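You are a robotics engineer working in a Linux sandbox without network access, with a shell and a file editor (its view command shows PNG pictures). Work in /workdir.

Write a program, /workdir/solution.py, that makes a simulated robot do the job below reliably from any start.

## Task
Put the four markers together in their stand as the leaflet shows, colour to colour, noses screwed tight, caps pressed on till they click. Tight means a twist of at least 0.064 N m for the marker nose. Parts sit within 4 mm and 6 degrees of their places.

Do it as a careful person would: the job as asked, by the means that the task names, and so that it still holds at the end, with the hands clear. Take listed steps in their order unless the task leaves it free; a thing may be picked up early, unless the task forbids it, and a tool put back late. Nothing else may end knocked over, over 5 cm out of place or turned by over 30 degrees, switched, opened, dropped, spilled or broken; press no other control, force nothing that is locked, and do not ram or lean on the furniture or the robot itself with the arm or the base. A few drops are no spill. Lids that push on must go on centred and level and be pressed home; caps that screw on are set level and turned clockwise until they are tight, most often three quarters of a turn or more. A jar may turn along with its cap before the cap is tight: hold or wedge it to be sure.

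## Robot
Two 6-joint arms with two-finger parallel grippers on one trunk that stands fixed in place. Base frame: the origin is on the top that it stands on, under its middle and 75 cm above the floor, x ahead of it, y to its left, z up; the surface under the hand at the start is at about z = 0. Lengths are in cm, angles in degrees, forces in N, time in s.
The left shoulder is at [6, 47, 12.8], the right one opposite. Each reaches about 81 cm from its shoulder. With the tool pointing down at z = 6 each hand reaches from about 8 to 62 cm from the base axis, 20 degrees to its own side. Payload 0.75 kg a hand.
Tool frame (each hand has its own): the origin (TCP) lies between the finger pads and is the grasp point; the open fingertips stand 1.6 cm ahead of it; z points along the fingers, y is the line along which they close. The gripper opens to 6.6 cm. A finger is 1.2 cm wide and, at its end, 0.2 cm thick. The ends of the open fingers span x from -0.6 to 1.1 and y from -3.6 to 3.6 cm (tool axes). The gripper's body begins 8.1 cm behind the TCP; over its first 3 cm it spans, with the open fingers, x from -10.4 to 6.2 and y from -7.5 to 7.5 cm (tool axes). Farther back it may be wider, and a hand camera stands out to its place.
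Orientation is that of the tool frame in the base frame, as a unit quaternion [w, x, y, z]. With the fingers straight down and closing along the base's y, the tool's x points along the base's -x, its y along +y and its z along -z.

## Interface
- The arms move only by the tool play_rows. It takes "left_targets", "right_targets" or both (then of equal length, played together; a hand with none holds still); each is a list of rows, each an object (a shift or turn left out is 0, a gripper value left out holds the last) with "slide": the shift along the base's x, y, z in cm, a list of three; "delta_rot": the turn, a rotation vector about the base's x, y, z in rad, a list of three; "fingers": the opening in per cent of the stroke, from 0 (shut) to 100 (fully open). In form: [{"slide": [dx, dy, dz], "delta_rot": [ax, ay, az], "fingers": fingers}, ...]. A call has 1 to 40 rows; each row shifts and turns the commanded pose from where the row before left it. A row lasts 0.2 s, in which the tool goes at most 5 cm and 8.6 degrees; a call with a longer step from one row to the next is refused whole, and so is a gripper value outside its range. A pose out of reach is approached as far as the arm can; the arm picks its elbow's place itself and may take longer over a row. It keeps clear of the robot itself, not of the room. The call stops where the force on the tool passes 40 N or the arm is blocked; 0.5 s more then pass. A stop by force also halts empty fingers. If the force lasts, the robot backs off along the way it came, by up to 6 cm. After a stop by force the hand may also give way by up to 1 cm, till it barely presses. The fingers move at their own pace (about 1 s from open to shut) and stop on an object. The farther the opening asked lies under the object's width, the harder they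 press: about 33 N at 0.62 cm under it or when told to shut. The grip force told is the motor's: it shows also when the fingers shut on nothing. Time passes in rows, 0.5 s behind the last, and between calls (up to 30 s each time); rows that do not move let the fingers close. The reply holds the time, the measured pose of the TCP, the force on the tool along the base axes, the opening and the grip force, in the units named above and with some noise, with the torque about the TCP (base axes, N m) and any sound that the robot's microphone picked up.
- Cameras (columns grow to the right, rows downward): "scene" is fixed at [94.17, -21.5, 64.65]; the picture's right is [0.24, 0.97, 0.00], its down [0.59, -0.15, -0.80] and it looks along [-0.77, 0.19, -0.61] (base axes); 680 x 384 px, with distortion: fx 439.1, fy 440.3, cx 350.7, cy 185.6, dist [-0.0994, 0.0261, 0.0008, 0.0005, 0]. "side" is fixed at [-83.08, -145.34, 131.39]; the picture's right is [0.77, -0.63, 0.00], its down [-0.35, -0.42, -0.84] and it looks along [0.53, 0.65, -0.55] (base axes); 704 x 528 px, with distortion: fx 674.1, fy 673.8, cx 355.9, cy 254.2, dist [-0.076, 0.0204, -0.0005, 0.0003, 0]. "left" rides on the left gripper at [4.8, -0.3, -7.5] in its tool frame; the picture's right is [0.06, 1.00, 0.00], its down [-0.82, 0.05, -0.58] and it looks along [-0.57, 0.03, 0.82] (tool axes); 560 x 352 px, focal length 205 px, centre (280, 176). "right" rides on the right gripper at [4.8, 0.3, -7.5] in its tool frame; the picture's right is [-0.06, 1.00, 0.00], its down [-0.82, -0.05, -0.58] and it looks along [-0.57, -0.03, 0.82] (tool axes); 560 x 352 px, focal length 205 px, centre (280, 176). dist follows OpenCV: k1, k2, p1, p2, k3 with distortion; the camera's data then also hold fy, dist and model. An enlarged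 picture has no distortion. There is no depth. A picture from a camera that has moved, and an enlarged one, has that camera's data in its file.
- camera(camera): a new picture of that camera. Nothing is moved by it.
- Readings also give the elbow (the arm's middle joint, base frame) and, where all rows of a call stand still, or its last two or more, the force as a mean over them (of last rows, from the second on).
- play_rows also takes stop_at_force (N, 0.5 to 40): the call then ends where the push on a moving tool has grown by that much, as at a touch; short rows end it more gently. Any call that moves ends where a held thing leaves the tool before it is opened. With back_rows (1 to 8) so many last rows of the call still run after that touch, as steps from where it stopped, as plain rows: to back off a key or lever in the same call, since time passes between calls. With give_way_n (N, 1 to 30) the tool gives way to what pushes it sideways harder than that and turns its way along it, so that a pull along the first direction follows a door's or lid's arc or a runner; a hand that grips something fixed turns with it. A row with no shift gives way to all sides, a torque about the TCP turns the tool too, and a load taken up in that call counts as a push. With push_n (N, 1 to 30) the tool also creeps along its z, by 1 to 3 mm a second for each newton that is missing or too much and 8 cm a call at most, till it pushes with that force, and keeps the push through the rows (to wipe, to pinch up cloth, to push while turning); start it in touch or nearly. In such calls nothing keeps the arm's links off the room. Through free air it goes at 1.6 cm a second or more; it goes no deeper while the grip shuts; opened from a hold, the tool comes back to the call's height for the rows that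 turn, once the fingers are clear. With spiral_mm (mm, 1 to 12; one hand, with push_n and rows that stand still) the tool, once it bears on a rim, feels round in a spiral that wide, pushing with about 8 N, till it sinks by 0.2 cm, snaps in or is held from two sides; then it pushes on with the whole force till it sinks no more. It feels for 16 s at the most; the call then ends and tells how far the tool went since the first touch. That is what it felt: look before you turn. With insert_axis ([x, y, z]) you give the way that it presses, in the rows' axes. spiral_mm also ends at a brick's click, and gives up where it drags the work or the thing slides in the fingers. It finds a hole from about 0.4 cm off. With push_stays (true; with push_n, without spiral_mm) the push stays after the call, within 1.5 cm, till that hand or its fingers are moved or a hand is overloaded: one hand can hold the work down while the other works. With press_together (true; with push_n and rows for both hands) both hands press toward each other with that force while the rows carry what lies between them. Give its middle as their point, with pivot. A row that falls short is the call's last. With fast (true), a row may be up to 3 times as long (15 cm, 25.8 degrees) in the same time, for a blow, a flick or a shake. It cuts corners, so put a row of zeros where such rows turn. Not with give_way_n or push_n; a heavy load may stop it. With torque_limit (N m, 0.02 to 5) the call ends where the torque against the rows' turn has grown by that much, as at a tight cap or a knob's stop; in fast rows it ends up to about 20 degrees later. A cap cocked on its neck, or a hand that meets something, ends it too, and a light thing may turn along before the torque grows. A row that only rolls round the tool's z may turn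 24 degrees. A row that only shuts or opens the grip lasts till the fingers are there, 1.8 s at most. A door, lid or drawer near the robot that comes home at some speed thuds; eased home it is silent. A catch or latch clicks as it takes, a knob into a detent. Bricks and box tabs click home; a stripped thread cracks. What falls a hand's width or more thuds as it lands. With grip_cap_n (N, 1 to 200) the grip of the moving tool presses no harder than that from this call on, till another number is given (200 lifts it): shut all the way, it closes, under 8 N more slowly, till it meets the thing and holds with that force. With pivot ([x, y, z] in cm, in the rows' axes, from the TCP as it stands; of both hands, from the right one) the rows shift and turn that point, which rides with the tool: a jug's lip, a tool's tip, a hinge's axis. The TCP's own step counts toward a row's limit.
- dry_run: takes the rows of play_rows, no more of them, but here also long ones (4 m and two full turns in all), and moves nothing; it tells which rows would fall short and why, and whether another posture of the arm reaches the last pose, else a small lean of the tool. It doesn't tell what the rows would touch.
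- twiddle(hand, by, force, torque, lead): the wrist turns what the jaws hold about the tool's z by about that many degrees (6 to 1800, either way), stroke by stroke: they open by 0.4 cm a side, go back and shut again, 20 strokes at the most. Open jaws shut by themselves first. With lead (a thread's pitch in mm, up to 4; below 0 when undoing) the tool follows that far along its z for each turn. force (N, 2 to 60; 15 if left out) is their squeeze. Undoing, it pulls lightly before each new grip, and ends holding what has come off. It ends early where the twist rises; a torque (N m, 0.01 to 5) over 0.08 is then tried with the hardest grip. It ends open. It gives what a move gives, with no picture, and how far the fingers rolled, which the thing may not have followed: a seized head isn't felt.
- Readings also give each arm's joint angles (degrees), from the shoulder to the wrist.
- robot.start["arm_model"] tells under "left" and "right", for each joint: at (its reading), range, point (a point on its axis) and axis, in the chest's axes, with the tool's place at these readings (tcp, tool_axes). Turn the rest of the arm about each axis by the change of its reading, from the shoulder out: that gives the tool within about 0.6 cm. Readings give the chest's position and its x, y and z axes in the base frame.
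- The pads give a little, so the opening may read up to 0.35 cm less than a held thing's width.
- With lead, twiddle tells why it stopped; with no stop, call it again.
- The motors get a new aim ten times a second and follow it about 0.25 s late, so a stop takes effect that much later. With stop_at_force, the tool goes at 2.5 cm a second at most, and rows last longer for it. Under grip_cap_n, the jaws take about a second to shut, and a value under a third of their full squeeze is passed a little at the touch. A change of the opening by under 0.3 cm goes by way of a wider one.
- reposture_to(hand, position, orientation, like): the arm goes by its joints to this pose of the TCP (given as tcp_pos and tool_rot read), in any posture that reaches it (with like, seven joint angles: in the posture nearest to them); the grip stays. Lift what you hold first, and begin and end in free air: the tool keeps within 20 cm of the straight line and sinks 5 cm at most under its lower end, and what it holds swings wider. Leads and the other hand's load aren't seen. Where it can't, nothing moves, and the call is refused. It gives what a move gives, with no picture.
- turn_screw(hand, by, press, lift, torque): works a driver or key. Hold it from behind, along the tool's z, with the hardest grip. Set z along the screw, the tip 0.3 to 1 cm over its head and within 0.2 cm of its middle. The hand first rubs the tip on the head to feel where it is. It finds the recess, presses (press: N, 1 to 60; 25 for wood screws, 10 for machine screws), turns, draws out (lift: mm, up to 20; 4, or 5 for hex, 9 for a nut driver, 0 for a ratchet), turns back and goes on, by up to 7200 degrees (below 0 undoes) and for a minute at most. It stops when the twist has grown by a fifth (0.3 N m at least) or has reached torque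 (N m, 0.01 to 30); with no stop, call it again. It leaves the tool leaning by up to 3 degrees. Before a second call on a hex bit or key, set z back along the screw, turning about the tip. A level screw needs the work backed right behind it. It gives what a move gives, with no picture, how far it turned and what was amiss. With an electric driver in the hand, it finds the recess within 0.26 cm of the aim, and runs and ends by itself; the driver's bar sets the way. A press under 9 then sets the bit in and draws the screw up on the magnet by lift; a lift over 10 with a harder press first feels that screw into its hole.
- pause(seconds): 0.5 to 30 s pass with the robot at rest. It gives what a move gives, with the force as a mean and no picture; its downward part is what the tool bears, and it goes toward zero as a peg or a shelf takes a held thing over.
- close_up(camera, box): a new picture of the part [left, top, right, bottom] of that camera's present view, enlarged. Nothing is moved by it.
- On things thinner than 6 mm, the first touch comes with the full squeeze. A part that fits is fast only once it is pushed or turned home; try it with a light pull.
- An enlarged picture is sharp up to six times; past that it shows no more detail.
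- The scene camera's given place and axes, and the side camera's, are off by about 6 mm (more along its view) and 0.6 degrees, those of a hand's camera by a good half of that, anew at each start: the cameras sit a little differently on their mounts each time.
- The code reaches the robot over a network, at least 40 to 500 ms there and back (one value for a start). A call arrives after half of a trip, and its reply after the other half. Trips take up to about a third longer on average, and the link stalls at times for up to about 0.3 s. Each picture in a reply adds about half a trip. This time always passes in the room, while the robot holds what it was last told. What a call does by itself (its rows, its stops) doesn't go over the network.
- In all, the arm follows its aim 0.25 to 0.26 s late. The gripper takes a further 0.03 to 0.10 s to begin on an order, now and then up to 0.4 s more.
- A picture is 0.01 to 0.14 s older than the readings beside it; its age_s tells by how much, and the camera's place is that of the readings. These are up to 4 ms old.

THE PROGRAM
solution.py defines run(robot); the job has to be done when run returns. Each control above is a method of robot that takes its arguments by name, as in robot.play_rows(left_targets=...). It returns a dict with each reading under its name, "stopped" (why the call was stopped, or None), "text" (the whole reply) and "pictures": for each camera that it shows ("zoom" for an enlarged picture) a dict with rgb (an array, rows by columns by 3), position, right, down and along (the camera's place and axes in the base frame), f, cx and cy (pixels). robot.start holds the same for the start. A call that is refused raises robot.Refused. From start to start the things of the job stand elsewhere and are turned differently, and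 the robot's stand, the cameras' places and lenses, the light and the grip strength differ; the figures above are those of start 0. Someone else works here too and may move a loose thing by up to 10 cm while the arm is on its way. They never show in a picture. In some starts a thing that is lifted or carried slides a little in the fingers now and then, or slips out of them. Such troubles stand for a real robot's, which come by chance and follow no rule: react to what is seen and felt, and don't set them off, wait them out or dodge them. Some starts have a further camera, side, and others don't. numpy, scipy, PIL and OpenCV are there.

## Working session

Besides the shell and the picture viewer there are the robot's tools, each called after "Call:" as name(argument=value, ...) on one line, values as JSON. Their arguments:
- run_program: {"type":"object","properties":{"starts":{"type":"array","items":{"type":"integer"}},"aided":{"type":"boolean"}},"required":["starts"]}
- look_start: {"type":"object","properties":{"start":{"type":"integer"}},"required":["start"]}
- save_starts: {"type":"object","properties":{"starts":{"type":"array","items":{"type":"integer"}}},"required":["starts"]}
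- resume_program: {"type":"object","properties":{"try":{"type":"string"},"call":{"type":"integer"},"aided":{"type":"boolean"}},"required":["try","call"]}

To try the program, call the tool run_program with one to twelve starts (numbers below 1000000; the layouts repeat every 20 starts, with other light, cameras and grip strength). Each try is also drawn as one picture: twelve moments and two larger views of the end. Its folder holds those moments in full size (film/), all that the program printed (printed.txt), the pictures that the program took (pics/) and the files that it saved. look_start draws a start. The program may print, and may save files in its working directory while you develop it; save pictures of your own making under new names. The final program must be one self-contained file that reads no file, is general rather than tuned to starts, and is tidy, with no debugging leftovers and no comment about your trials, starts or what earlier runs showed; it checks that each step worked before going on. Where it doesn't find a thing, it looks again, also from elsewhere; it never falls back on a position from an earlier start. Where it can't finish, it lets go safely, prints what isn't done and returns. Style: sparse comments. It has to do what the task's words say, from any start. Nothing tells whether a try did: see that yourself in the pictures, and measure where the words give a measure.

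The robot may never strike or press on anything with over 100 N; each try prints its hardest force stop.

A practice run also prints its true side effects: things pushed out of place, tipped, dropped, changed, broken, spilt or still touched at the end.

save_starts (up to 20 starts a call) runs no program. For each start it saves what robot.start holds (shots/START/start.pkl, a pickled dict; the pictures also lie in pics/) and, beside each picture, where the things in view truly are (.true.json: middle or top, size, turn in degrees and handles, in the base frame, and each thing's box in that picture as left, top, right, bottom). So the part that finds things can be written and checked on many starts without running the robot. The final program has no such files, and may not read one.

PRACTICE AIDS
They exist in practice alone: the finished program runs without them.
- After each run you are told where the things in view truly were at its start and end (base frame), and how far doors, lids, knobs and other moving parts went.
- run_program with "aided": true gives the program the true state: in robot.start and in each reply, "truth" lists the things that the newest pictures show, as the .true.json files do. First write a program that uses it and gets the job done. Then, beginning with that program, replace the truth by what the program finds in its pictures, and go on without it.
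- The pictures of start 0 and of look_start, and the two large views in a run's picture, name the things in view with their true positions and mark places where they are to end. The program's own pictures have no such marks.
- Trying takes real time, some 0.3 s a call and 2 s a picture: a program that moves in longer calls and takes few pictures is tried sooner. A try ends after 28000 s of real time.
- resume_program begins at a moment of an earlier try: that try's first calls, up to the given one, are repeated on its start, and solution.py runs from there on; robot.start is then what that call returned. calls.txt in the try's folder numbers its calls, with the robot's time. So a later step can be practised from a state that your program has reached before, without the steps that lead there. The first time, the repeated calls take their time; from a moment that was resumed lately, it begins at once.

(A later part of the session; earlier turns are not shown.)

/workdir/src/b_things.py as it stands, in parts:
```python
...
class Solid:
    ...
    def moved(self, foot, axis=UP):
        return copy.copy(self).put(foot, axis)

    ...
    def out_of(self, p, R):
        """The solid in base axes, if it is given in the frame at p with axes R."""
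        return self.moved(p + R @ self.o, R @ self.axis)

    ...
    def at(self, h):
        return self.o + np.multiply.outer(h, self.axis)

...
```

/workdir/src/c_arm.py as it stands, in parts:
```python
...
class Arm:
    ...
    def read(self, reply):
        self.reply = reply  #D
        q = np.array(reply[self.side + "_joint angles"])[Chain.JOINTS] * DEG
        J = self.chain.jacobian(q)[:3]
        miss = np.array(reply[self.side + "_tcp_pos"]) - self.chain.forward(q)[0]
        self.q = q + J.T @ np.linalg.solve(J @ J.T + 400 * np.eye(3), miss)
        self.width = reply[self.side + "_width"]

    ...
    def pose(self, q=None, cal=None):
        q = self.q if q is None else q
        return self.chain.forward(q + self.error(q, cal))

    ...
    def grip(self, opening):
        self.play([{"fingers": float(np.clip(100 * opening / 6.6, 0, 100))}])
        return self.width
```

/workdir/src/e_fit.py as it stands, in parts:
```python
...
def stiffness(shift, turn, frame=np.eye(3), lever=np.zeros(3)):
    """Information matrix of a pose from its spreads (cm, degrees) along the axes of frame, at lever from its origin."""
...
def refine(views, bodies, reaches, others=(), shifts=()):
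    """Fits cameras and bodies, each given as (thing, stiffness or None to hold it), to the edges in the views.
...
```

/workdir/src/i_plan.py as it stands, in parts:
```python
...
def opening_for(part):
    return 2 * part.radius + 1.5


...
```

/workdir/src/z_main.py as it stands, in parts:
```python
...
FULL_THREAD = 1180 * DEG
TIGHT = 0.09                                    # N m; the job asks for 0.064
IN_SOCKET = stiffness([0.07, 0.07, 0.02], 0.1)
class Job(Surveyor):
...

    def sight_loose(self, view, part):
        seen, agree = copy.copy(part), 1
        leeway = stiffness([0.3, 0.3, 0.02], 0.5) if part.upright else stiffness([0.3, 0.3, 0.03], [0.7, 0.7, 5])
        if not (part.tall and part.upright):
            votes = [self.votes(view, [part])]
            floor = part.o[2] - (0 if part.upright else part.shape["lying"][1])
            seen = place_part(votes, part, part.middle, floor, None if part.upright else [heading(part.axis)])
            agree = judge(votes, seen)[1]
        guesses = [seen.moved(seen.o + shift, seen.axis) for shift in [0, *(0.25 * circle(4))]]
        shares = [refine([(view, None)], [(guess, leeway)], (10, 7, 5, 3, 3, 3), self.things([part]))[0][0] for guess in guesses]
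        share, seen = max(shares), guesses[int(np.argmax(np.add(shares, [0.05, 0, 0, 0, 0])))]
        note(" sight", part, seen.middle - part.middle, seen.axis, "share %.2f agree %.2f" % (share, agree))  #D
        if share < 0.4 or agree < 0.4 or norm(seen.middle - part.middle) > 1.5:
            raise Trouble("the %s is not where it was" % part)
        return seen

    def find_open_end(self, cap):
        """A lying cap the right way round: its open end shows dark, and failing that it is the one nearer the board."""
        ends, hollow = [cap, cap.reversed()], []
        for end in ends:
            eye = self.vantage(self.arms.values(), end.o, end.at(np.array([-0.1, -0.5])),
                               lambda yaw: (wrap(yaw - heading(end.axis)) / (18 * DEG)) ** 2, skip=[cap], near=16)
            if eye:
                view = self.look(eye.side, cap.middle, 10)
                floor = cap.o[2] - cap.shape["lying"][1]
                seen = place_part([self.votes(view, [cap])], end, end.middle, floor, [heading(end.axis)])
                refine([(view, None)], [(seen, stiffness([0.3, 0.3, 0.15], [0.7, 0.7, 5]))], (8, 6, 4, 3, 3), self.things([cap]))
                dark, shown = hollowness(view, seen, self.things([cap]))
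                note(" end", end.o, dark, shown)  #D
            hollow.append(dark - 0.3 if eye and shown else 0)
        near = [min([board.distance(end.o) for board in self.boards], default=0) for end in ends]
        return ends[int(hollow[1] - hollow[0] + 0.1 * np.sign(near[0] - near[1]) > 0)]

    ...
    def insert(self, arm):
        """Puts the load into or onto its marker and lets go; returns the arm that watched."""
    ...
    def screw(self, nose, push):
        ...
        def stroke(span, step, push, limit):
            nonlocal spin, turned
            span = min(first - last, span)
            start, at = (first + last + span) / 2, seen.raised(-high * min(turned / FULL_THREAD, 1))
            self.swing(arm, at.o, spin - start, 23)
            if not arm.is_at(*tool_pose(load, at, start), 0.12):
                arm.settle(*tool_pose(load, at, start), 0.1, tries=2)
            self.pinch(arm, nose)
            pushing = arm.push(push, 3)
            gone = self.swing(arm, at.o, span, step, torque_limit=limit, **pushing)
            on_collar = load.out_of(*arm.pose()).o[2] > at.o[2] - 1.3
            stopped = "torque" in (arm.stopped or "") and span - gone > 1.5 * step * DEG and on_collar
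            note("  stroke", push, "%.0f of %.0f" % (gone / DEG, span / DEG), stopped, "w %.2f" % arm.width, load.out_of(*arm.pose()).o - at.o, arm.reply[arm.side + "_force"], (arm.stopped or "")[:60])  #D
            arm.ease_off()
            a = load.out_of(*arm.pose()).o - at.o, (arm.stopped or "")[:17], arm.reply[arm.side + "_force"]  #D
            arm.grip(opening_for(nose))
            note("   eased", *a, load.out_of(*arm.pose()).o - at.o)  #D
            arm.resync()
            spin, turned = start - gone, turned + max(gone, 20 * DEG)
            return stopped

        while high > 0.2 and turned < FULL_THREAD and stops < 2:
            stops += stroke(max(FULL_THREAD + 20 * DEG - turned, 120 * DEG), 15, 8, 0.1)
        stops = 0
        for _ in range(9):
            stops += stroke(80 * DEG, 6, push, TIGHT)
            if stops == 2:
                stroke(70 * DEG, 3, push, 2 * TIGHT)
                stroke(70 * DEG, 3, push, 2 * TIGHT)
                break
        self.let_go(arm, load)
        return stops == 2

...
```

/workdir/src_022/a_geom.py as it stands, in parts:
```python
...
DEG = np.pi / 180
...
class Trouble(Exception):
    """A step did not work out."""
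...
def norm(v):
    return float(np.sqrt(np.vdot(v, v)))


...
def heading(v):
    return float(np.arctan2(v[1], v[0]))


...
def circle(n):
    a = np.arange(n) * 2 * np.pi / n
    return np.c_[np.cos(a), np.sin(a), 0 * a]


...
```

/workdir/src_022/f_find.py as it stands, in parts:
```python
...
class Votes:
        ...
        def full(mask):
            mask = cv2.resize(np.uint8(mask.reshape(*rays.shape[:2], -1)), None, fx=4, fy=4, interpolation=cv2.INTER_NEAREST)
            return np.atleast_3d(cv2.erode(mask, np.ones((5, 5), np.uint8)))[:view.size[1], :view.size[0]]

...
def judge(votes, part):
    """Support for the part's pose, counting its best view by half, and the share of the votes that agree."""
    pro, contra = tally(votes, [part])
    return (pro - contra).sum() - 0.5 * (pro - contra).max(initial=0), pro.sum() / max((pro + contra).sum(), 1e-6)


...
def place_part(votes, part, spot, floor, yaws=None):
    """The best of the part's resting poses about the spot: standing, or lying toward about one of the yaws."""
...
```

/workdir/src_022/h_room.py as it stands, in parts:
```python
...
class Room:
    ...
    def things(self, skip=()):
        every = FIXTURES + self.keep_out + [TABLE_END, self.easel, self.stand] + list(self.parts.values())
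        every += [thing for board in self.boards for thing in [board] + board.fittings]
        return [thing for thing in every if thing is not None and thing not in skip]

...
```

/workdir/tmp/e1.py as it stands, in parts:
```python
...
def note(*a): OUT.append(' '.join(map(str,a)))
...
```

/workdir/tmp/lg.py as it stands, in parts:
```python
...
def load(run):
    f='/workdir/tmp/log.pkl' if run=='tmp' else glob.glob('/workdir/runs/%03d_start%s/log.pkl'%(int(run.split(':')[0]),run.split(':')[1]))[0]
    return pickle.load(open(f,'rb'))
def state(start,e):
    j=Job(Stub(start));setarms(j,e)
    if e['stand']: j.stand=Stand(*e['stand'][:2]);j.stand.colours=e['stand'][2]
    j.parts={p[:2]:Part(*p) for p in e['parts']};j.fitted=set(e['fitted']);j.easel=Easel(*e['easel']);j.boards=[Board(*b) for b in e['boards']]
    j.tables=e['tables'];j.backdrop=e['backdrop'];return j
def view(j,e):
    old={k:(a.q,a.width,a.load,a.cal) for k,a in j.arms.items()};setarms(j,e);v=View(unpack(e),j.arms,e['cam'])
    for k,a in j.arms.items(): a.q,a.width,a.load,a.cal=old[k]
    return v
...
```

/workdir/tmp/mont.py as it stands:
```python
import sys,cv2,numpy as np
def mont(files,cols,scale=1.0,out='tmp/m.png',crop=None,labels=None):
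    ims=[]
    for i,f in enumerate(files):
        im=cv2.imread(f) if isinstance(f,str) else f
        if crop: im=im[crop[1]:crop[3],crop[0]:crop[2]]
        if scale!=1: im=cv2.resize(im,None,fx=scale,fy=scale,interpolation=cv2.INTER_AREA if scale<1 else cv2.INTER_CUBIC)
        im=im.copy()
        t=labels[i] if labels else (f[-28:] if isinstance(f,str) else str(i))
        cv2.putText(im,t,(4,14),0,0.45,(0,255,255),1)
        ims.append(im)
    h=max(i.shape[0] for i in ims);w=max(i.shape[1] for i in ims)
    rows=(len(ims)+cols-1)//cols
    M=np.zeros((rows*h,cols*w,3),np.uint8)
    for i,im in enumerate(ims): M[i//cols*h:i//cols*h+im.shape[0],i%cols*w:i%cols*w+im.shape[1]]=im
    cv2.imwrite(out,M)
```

```bash
cd /workdir; cat src/h_room.py src/i_plan.py
```

```text
# ---------------------------------------------------------------- moving about the room

class Room:
    def __init__(self, robot):
        self.robot = robot
        self.arms = {side: Arm(robot, side) for side in SIDES}
        self.random = np.random.default_rng(0)
        self.stand = None
        self.parts = {}                         # by kind and colour: every part that is not in a hand
        self.easel = Easel([45, 0], 0, 90)
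        self.boards = []
        self.keep_out = []                      # space to stay clear of, beyond the known things

    def partner(self, arm):
        return self.arms[SIDES[arm.side == "left"]]

    def things(self, skip=()):
        every = FIXTURES + self.keep_out + [TABLE_END, self.easel, self.stand] + list(self.parts.values())
        every += [thing for board in self.boards for thing in [board] + board.fittings]
        return [thing for thing in every if thing is not None and thing not in skip]

    @staticmethod
    def gaps(arm, path, opening, things, load=None):
        """For each of the joint readings and each ball of the arm: its distance to the table and the things."""
        balls = np.array([arm.balls(q, opening, load) for q in path])
        room = balls[..., 2]
        for thing in things:
            room = np.minimum(room, thing.distance(balls[..., :3]))
        return room - balls[..., 3]

    def clearance(self, *where):
        return self.gaps(*where).min(1)

    def route(self, arm, goal, opening, margin):
        """Joint readings to pass on the way to the goal, or None."""
        things = self.things() + [self.partner(arm).body()]
        start = arm.q
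        ends = self.clearance(arm, [start, goal], opening, things, arm.load)
        if ends[1] < 0:
            return None
        places = [arm.pose(q)[0] for q in (start, goal)]

        def free(a, b):
            path = np.linspace(a, b, int(np.abs((b - a) * [70, 70, 55, 25, 25, 12]).sum() / 3.5) + 2)
            for some in (path[len(path) // 2:][:1], path[2::5], path):
                at = np.array([arm.chain.forward(q + arm.cal[:6])[0] for q in some]).reshape(-1, 3)
                need = [min(end - 0.2, 0.7 * end) + 0.2 * np.maximum(np.linalg.norm(at - place, axis=1) - 1, 0)
                        for end, place in zip(ends, places)]
                if len(some) and np.any(self.clearance(arm, some, opening, things, arm.load) < np.minimum(np.min(need, 0), margin)):
                    return False
            return True

        def raised(q, by):
            p, R = arm.pose(q)
            ups = arm.solve(p + UP * by, R), arm.solve(*arm.pose(q - np.array([0, by / arm.reach(p), 0, 0, 0, 0])), margin=0)
            return next((up for up in ups if up is not None and np.abs(up - q).max() < 1), q)

        for up, down in sorted(itertools.product((0, 5, 10, 17), repeat=2), key=sum):
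            path = [start] + [raised(start, up)] * (up > 0) + [raised(goal, down)] * (down > 0) + [goal]
            if all(free(a, b) for a, b in zip(path, path[1:])):
                return path[1:]

        # Two trees of free paths grow from the ends until they meet.
        trees = [[[q]] + [[q, up] for up in (raised(q, 5), raised(q, 11)) if free(q, up)] for q in (start, goal)]
        for k in range(150):
            q = start + (goal - start) * np.clip(self.random.uniform(-0.5, 1.5, 6), 0, 1)
            q = q + self.random.normal([0, -8, 0, 0, 0, 0], np.array([12, 12, 15, 12, 15, 5]) * (1 + k / 100)) * DEG
            if arm.solve(*arm.pose(q)) is None or self.clearance(arm, [q], opening, things, arm.load)[0] < margin:
                continue
            ways = [next((way for way in sorted(tree, key=lambda way: len(way) + norm(way[-1] - q))[:3] if free(way[-1], q)), None)
                    for tree in trees]
            if all(ways):
                return ways[0][1:] + [q] + ways[1][::-1]
            for tree, way in zip(trees, ways):
                tree += [way + [q]] if way else []
        return None

    def move(self, arm, goal, opening=None, margin=2.5):
        """Takes the arm to the joint readings; False if there is no free way."""
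        for _ in range(2):
            path = self.route(arm, goal, max(arm.width, opening or 0), margin)
            if path is None or arm.follow([q for via in path for q in (via, via)], fingers=opening):
                return path is not None
            if arm.stopped != "out of reach":
                break
        raise Trouble("the %s arm was stopped: %s" % (arm.side, arm.stopped))

    def go(self, arm, goal, opening=None, ask_way=True):
        """The same, but it sends the other arm home if that is in the way."""
        if goal is None:
            raise Trouble("the %s arm cannot reach that pose" % arm.side)
        if self.move(arm, goal, opening):
            return
        if ask_way:
            self.park(self.partner(arm), ask_way=False)
            self.go(arm, goal, opening, ask_way=False)
        elif not self.move(arm, goal, opening, margin=1.2):
            raise Trouble("no free way for the %s arm" % arm.side)

    def park(self, arm, ask_way=True):
        s = arm.chain.sign
        self.go(arm, arm.solve([25, -46 * s, 27], attitude(20 * DEG * s, 10 * DEG)), None if arm.load else 6.6, ask_way)

    def make_room(self, arm, path):
        """Sends the other arm home if it is near these joint readings."""
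        other = self.partner(arm)
        balls = np.vstack([arm.balls(q, arm.width) for q in path])
        if (other.body().distance(balls[:, :3]) - balls[:, 3]).min() < 1:
            self.park(other)

    def look(self, camera, at=None, span=None):
        """A picture; with at, one enlarged to show about span cm around that point."""
        arm, start = self.arms.get(camera), self.robot.start["pictures"][camera]
        if at is not None:
            C, R = arm.camera_pose(arm.q) if arm else (np.array(start["position"]), camera_axes(start))
            seen = (at - C) @ R
            size = np.array(start["rgb"].shape[1::-1])
            half = size / 2 * np.clip(start["f"] * span / max(seen[2], 1) / size[1], 1 / 6, 1)
            if half[0] < 0.45 * size[0]:
                middle = np.clip(seen[:2] / max(seen[2], 1) * start["f"] + [start["cx"], start["cy"]], half, size - half)
                reply = self.robot.close_up(camera=camera, box=[int(v) for v in np.r_[middle - half, middle + half]])
                return View(reply["pictures"]["zoom"], self.arms, camera)
        return View(self.robot.camera(camera=camera)["pictures"][camera], self.arms, camera)


# ---------------------------------------------------------------- choosing grips, viewpoints and spare places

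LEANS = {0: 0, 15: 0.2, 28: 0.8, 40: 1.6, 52: 2.6, 66: 4.2, -48: 5, 90: 4.2, 110: 4.8, 128: 5.5}     # degrees: cost
HOVER = 1.5                                     # over the mouth, for the last look before going in


def gripped(part, h, lean, pinch=PINCH):
    """The part in the tool frame, pinched at the height h with the tool leaning from its axis."""
    axis = attitude(0, lean)[2]
    return part.moved(pinch - h * axis, axis)


def grip_height(load):
    return (PINCH - load.o) @ load.axis


def opening_for(part):
    return 2 * part.radius + 1.5


def standoff(load):
    """How far back along its axis the tool is well clear of the part."""
    return 3.8 - load.hull()[:, 2].min()


def tool_pose(load, target, spin):
    """The tool's pose that has its load at the target, turned by spin about the target's axis."""
    y = unit(np.array([0, 1, 0]) - load.axis[1] * load.axis)
    e = level(0) if target.upright else -UP
    e = unit(e - (e @ target.axis) * target.axis)
    R = np.array([e, np.cross(target.axis, e), target.axis]).T @ rot_z(spin) @ np.array([np.cross(y, load.axis), y, load.axis])
    return target.o - R @ load.o, R


def crowding(gaps):
    """Cost of each pose from the gaps around the arm's balls; infinite where they are too small."""
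    finger = np.arange(gaps.shape[-1]) < 2 * len(FINGER)
    cost = (np.maximum(1 - gaps / np.where(finger, 1.5, 3.0), 0) ** 2 * np.where(finger, 1.0, 2.0)).sum(-1)
    return np.where((gaps > np.where(finger, 0.0, 0.6)).all(-1), cost, np.inf)


class Planner(Room):
    def __init__(self, robot):
        super().__init__(robot)
        self.fitted = set()                     # the parts that are in the stand

    def column(self, colour):
        return [self.parts[kind, colour] for kind in KINDS if (kind, colour) in self.fitted]

    def socket(self, colour):
        return self.stand.socket(self.stand.colours.index(colour))

    def square_up(self):
        """Puts the fitted parts where the stand holds them."""
        for key in self.fitted:
            part = self.parts[key]
            z = Stand.TOP + part.shape["seat"] if part.tall else part.o[2]
            self.parts[key] = part.moved([*self.socket(part.colour)[:2], z], part.axis if part.askew else UP)

    def on_axis(self, colour, z):
        """The point at that height on the axis of a marker, or of its socket."""
        column = self.column(colour)
        if not column:
            return np.r_[self.socket(colour)[:2], z]
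        guide = column[2] if len(column) > 2 and z > column[2].o[2] and not column[2].askew else column[0]
        return guide.at((z - guide.o[2]) / guide.axis[2])

    def seat(self, part):
        return part.moved(self.on_axis(part.colour, Stand.TOP + part.shape["seat"]))

    def mouth(self, part):
        """The part upright, with its foot level with the top of what it goes into or onto."""
        below = SHAPES["nose" if part.kind == "cap" else "barrel"]
        z = Stand.TOP if part.kind == "barrel" else Stand.TOP + below["seat"] + below["profile"][-1][0]
        return part.moved([*self.on_axis(part.colour, min(z, 13))[:2], z])

    def release(self, load):
        """Where the load is let go: the fingers cannot follow a cartridge into its barrel."""
        if load.kind != "cartridge":
            return self.seat(load)
        return self.mouth(load).raised(1.3 + 0.5 * abs(load.axis[0]) - grip_height(load))

    def first_hover(self, load):
        """A height over the mouth at which the load clears the other markers."""
        return {"barrel": 7.7 if self.fitted else 3.0, "nose": 5.5}.get(load.kind, 3.0)

    def best_spin(self, arm, load, target, rise, skip=()):
        """Cost and spin of the best way to have the load at the target, with room to back off and to lift; or None."""
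        back, options = standoff(load), []
        for spin in np.arange(0, 360, 15) * DEG if arm.reach(target.o) < 85 else []:
            p, R = tool_pose(load, target, spin)
            if R[2, 2] > -0.3 or abs(R[2, 1]) > 0.3:
                continue
            path = []
            for away in (UP * rise, 0, -back * R[:, 2]):
                q = arm.solve(p + away, R)
                if q is None or path and np.abs(q - path[-1]).max() > 45 * DEG:
                    break
                path.append(q)
            else:
                options.append((max(map(arm.strain, path)) + 8 * R[2, 1] ** 2, spin, path))
        if not options:
            return None
        gaps = self.gaps(arm, [q for option in options for q in option[2]], opening_for(load), self.things(skip))
        costs = crowding(gaps).reshape(-1, 3).max(1) + [option[0] for option in options]
        return (costs.min(), options[costs.argmin()][1]) if np.isfinite(costs.min()) else None

    def way_in(self, arm, load, skip=()):
        release = self.release(load)
        return self.best_spin(arm, load, release, self.mouth(load).o[2] + self.first_hover(load) - release.o[2], skip)

    def grips(self, part, skip=()):
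        """The ways to take hold of a part, as cost, arm, load and spin, the cheapest first."""
        found = []
        for arm, lean, (k, h) in itertools.product(self.arms.values(), LEANS, enumerate(part.shape["grips"])):
            load = gripped(part, h, lean * DEG)
            way = self.best_spin(arm, load, part, 3.5, [part, *skip])
            if way:
                found.append((way[0] + 0.4 * k + LEANS[lean], arm, load, way[1]))
        return sorted(found, key=lambda grip: grip[0])

    def direct(self, grips, skip=()):
        """The best of the grips with which the part can go straight into the stand, or None."""
        best = None
        for cost, arm, load, spin in grips:
            if best and cost > best[0]:
                break
            way = self.way_in(arm, load, skip)
            if way and (best is None or cost + way[0] < best[0]):
                best = cost + way[0], arm, load, spin
        return best

    def spare_places(self, part, skip):
        """Poses in which the part could rest on the free table, the roomiest first."""
        spots = table_grid(2.0, 0.5, (12, -38), (48, 34)).reshape(-1, 3)
        room = np.min([thing.distance(spots) for thing in self.things(skip)], 0)
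        cost = np.maximum(8 - room, 0) + 0.12 * np.linalg.norm(spots[:, :2] - [24, 0], axis=1)
        chosen = []
        for k in np.argsort(cost):
            if len(chosen) < 10 and room[k] > 3.5 and all(norm(spots[k] - spots[i]) > 7 for i in chosen):
                chosen.append(k)
        yield from (part.standing(spots[k]) for k in chosen)
        for k, yaw in itertools.product(chosen[:5], np.arange(0, 360, 45) * DEG):
            if room[k] > part.length / 2 + 2:
                yield part.lying(spots[k], yaw)

    def detour(self, part, grips, limit=np.inf):
        """A grip and a spare place from which the part can then go into the stand: cost, grip, place and spin there."""
        best, tried = None, 0
        for rest in self.spare_places(part, [part]):
            ways = [(grip, self.best_spin(grip[1], grip[2], rest, 3.5, [part])) for grip in grips[:8]]
            ways = [(grip[0] + way[0], grip, way[1]) for grip, way in ways if way]
            onward = ways and self.direct(self.grips(rest, [part]), [part])
            if onward:
                cost, grip, spin = min(ways, key=lambda way: way[0])
                cost = max(cost, onward[0])
                if cost < limit:
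                    best, limit = (cost, grip, rest, spin), cost
                tried += 1
                if tried == 4:
                    break
        return best

    def vantage(self, eyes, at, shown, bias, busy=(), skip=(), near=22):
        """Sends one of the hands to a side view of the points shown and returns it; bias gives the cost of each heading."""
        options, clear = [], []
        for eye, yaw, far, rise, off in itertools.product(eyes, np.arange(0, 360, 15) * DEG, (1, 1.4, 1.9),
                                                          (22 * DEG, 38 * DEG), (14 * DEG, 32 * DEG)):
            R = attitude(yaw, np.pi / 2 - rise - off)
            C = at - near * far * (level(yaw) * np.cos(rise) - UP * np.sin(rise))
            q = eye.solve(C - R @ eye.eye, R) if bias(yaw) < 9 else None
            if q is not None:
                options.append((bias(yaw) + 2 * far + rise + off + 0.5 * eye.strain(q) + 0.3 * np.abs(q - eye.q).max(), eye, q, C))
        for cost, eye, q, C in sorted(options, key=lambda option: option[0]):
            if len(clear) > 5 and cost > clear[5][0]:
                break
            other = self.partner(eye)
            poses = list(busy) or [other.q]
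            if self.clearance(eye, [q], 6.6, self.things() + [other.body(pose) for pose in poses])[0] > 2:
                screens = [Balls(other.balls(pose, other.width)[2 * len(FINGER):]) for pose in poses] + self.things(skip)
                beyond = at + (at - C) * at[2] / (C[2] - at[2])
                dark = max(np.any([thing.blocks(beyond, shown) for thing in FIXTURES], 0).mean(), beyond[0] < -5)
                clear.append((cost + 12 * np.any([thing.blocks(C, shown) for thing in screens], 0).mean() + 2 * dark, eye, q))
                clear.sort(key=lambda option: option[0])
        for _, eye, q in clear[:6]:
            if self.move(eye, q, 6.6):
                return eye
        return None

    def strokes(self, nose):
        """The best arm and grip for screwing the nose, with the spins from which and to which a stroke turns."""
        best = np.inf, None
        for arm, lean in itertools.product(self.arms.values(), np.array([0, 12, 24, 36]) * DEG):
            load = gripped(nose, nose.shape["grips"][0], lean, PINCH - [0.15, 0, 0])
            most = 150 if lean == 0 else 80
            spins = arm.radial(nose.o) + np.arange(most, -most - 1, -10) * DEG
            path = [arm.solve(*tool_pose(load, nose.raised(0.8), spin)) for spin in spins]
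            costs = np.full(len(path), np.inf)
            for k, q in enumerate(path):
                if q is not None and (k == 0 or path[k - 1] is None or np.abs(q - path[k - 1]).max() < 25 * DEG):
                    low = arm.solve(*tool_pose(load, self.seat(nose), spins[k]))
                    gaps = self.gaps(arm, [q if low is None else low], opening_for(nose), self.things(self.column(nose.colour)))
                    costs[k] = crowding(gaps)[0] + arm.strain(q * [1, 1, 1, 1, 1, 0])
            for a, b in itertools.combinations(range(len(path)), 2):
                cost = costs[a:b + 1].max() + 36 / (b - a) + lean / (15 * DEG)
                p, R = tool_pose(load, nose.raised(0.8), (spins[a] + spins[b]) / 2) if cost < best[0] else (None, None)
                if p is not None and b - a > 3 and arm.solve(p - standoff(load) * R[:, 2], R) is not None:
                    best = cost, (arm, load, spins[a], spins[b])
        if best[1] is None:
            raise Trouble("no hand can turn the %s" % nose)
        return best[1]
```

```bash
cd /workdir; python3 - <<'E'
p='src/z_main.py';s=open(p).read()
old=s[s.index("    def sight_loose(self, view, part):"):s.index("    def find_open_end")]
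new='''    def sight_loose(self, view, part):
        votes, starts, racked = [self.votes(view, [part])], [part], part.tall and part.upright
        leeway = stiffness([0.3, 0.3, 0.02], 0.5) if part.upright else stiffness([0.3, 0.3, 0.03], [0.7, 0.7, 5])
        if not racked:
            floor = part.o[2] - (0 if part.upright else part.shape["lying"][1])
            starts.insert(0, place_part(votes, part, part.middle, floor, None if part.upright else [heading(part.axis)]))
        guesses = [start.moved(start.o + shift, start.axis) for start in starts for shift in [0, *(0.25 * circle(4))]]
        shares = [refine([(view, None)], [(guess, leeway)], (10, 7, 5, 3, 3, 3), self.things([part]))[0][0] for guess in guesses]
        share, seen = max(shares), guesses[int(np.argmax([shares[0] + 0.05] + shares[1:]))]
        agree = 1 if racked else judge(votes, seen)[1]
        note(" sight", part, seen.middle - part.middle, seen.axis, "share %.2f agree %.2f" % (share, agree), np.array(shares))  #D
        if share < 0.4 or agree < 0.4 or norm(seen.middle - part.middle) > 1.5:
            raise Trouble("the %s is not where it was" % part)
        return seen

'''
s=s.replace(old,new)
s=s.replace('''        for _ in range(9):
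            stops += stroke(80 * DEG, 6, push, TIGHT)
            if stops == 2:
                stroke(70 * DEG, 3, push, 2 * TIGHT)
                stroke(70 * DEG, 3, push, 2 * TIGHT)
                break
''','''        for limit in (0.09, 0.09, 0.09, 0.08, 0.08, 0.07, 0.07, TIGHT, TIGHT, TIGHT):
            stops += stroke(80 * DEG, 6, push, limit)
            if stops == 2:
                stroke(70 * DEG, 3, push, 3 * TIGHT)
                stroke(70 * DEG, 3, push, 3 * TIGHT)
                break
''')
s=s.replace('TIGHT = 0.09                                    # N m; the job asks for 0.064','TIGHT = 0.064                                   # N m')
s=s.replace('''note("  stroke", push, "%.0f''','''note("  stroke", push, limit, "%.0f''')
s=s.replace('''arm.reply[arm.side + "_force"], (arm.stopped or "")[:60])  #D''','''arm.reply[arm.side + "_force"], arm.reply[arm.side + "_ft_torque"], (arm.stopped or "")[:60])  #D''')
s=s.replace('''            a = load.out_of(*arm.pose()).o - at.o, (arm.stopped or "")[:17], arm.reply[arm.side + "_force"]  #D
            arm.grip(opening_for(nose))
            note("   eased", *a, load.out_of(*arm.pose()).o - at.o)  #D
''','''            a = load.out_of(*arm.pose()).o - at.o  #D
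            arm.grip(opening_for(nose))
            if abs((load.out_of(*arm.pose()).o - at.o - a)[2]) > 0.4: note("   PLUNGE", a, load.out_of(*arm.pose()).o - at.o)  #D
''')
open(p,'w').write(s)
E
cat tmp/e1.py; cat tmp/dev.py | head -40; cat build.sh
```

```text
from lg import *
import re
def note(*a): OUT.append(' '.join(map(str,a)))
import dev; dev.note=note
def tr(j,v,k):
    try: return j.match_fitted(v,j.seat(Part(*k)))
    except Trouble: return None
for r in sys.argv[1:]:
    start,log=load(r);L=open('/workdir/runs/%03d_start%s/notes.txt'%(int(r.split(':')[0]),r.split(':')[1])).read().split('\n')
    for l in L:
        m=re.search(r' p(\d+)  inspect (\w+) (\w+) ',l)
        if not m: continue
        i=int(m[1]);key=(m[3],m[2]);e=log[i];j=state(start,e);v=view(j,e);OUT=[]
        j.fitted.discard(key);j.parts.pop(key,None);j.square_up()
        j.follow_stand([v],[j.seat(Part(*key))]);OUT=[]
        seen=tr(j,v,key);o=OUT[-1][9:];a=''
        if key[0]!='cap' and seen:
            j.parts[key]=seen;j.fitted.add(key);nk=(KINDS[KINDS.index(key[0])+1],key[1])
            if tr(j,v,nk): a+='FALSE '+OUT[-1]
        if key[0]=='barrel' and seen:
            j.parts.pop(key);j.fitted.discard(key)
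            for c in COLOURS:
                if ('barrel',c) not in j.fitted and c!=key[1] and tr(j,v,('barrel',c)): a+='FALSE '+OUT[-1]
        print(r,i,re.sub(' +',' ',o),a)
import pickle,types,glob,sys,time,json,os
sys.path.insert(0,'/workdir/tmp')
from mont import mont
for f in sorted(glob.glob('/workdir/src/[a-z]_*.py')): exec(compile(open(f).read(),f,'exec'))
np.set_printoptions(precision=2,suppress=True,linewidth=190)
def draw(view,bodies,scale=1,col=(0,255,255),gain=1.0,things=()):
    im=cv2.resize(np.clip(view.img[...,::-1]*gain,0,255).astype(np.uint8),None,fx=scale,fy=scale,interpolation=cv2.INTER_CUBIC)
    for b in bodies:
        P=b.outline(view.C)[0];uv=view.project(P);ok=view.inside(uv);P,uv=P[ok],uv[ok]
        if not len(P): continue
        fm=~view.sees(P,[o for o in list(bodies)+list(things) if o is not b])
        for u,m in zip(uv,fm):
            u=tuple(int(x) for x in ((u+.5)*scale-.5).round())
            if scale>1.5: cv2.circle(im,u,1,(255,0,255) if m else col,-1)
            else: im[u[1],u[0]]=(255,0,255) if m else col
    return im
def truths(s):
    seen={}
    for f in glob.glob(f'/workdir/shots/{s%20}/pics/*.true.json'):
        for t in json.load(open(f))['things']: seen[(t['name'],tuple(t['centre']))]=t
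    return list(seen.values())
class Stub:
    class Refused(Exception): pass
    def __init__(s,start): s.start=start
def unpack(e):
    p=dict(e['pic']);p['rgb']=cv2.imdecode(p['rgb'],1);return p
def setarms(j,e,cal=True):
    for k,a in j.arms.items():
        d=e['arms'][k];a.q=d['q'].copy();a.width=d['width']
        if cal: a.cal=d['cal'].copy()
        a.load=d['load'] and Part(*d['load'])
def survey(n,run='017'):
    start,log=pickle.load(open(f'/workdir/runs/{run}_start{n}/log.pkl','rb'))
    j=Room(Stub(start));V=[]
    for e in log:
        setarms(j,e);V.append(View(unpack(e),j.arms,e['cam']))
    f=f'/workdir/tmp/cal_{run}_{n}.pkl'
    if os.path.exists(f):
        cl,cr,o,R=pickle.load(open(f,'rb'));j.arms['left'].cal=cl;j.arms['right'].cal=cr;j.stand=Stand(o,heading(R[:,0]))
    else:
#!/bin/bash
# ./build.sh [extra dev file] | ./build.sh final
cd /workdir
if [ "$1" = final ]; then cat src/[a-z]_*.py | grep -v '#D$' > solution.py
else cat src/[a-z]_*.py $1 exp/log.py > solution.py; fi
python3 -m py_compile solution.py; python3 -m pyflakes solution.py 2>/dev/null | head
```

```bash
cd /workdir/tmp; cat > e9.py <<'E'
# replay sight_loose against truth
from lg import *
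import re
def note(*a): OUT.append(' '.join(map(str,a)))
import dev; dev.note=note
for r in sys.argv[1:]:
    start,log=load(r);L=open('/workdir/runs/%03d_start%s/notes.txt'%(int(r.split(':')[0]),r.split(':')[1])).read().split('\n')
    for l in L:
        m=re.search(r' p(\d+)  sight (\w+) (nose|cap) \[(.*?)\].*agree',l)
        if not m: continue
        i=int(m[1]);key=(m[3],m[2]);e=log[i];j=state(start,e);v=view(j,e);OUT=[]
        part=j.parts[key]
        try: seen=j.sight_loose(v,part);d=seen.middle-part.middle
        except Trouble: d=np.full(3,np.nan)
        old=np.array(m[4].split(),float)
        if not norm(d-old)<0.06: print(r,i,re.sub(' +',' ',OUT[-1]),'OLD',old)
print('done')
E
timeout 550 python3 e9.py 24:340 24:344 22:304 22:310 22:311 22:314 22:317 22:318
```

```text
24:340 42  sight black cap [-0.01 0.01 0. ] [0. 0. 1.] share 0.81 agree 0.72 [0.27 0.11 0.16 0.23 0.28 0.8 0.8 0.8 0.81 0.8 ] OLD [-0.77  1.54 -0.  ]
22:310 116  sight blue cap [ 0.03 0.08 -0.02] [0. 0.01 1. ] share 0.82 agree 0.98 [0.68 0.71 0.82 0.72 0.72 0.82 0.82 0.82 0.69 0.72] OLD [ 0.03  0.01 -0.  ]
22:314 237  sight green cap [-0.08 0.13 0.01] [ 0. -0.01 1. ] share 0.85 agree 0.96 [0.55 0.57 0.56 0.84 0.56 0.84 0.55 0.85 0.83 0.83] OLD [0.12 0.19 0.02]
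22:317 148  sight black cap [-0.01 -0.03 -0.02] [0. 0.02 1. ] share 0.73 agree 0.97 [0.71 0.22 0.45 0.72 0.73 0.72 0.25 0.72 0.73 0.71] OLD [ 0.18  0.09 -0.  ]
done
```

```bash
cd /workdir; ./build.sh
(timeout 400 python3 tmp/sim.py 104 2>&1 | tail -4)
```

```text
                                                                                                                                                                               ~~~~~~~~~^^^^^^^^^^^^^^^^^^^^^^^^^
KeyError: 'left_ft_torque'

clock 405 cpu 58 real 47 pics 77
```

```bash
cd /workdir; sed -i 's/arm.reply\[arm.side + "_ft_torque"\]/arm.reply.get(arm.side + "_ft_torque")/' src/z_main.py; ./build.sh; (timeout 500 python3 tmp/sim.py 104 2>&1 | tail -4)
```

```text
   SIM fitted red cap [-0.05 -0.1   1.01]
   SIM fitted black cap [-0.02 -0.09  1.23]
all four markers are assembled
clock 1391 cpu 129 real 106 pics 148
```

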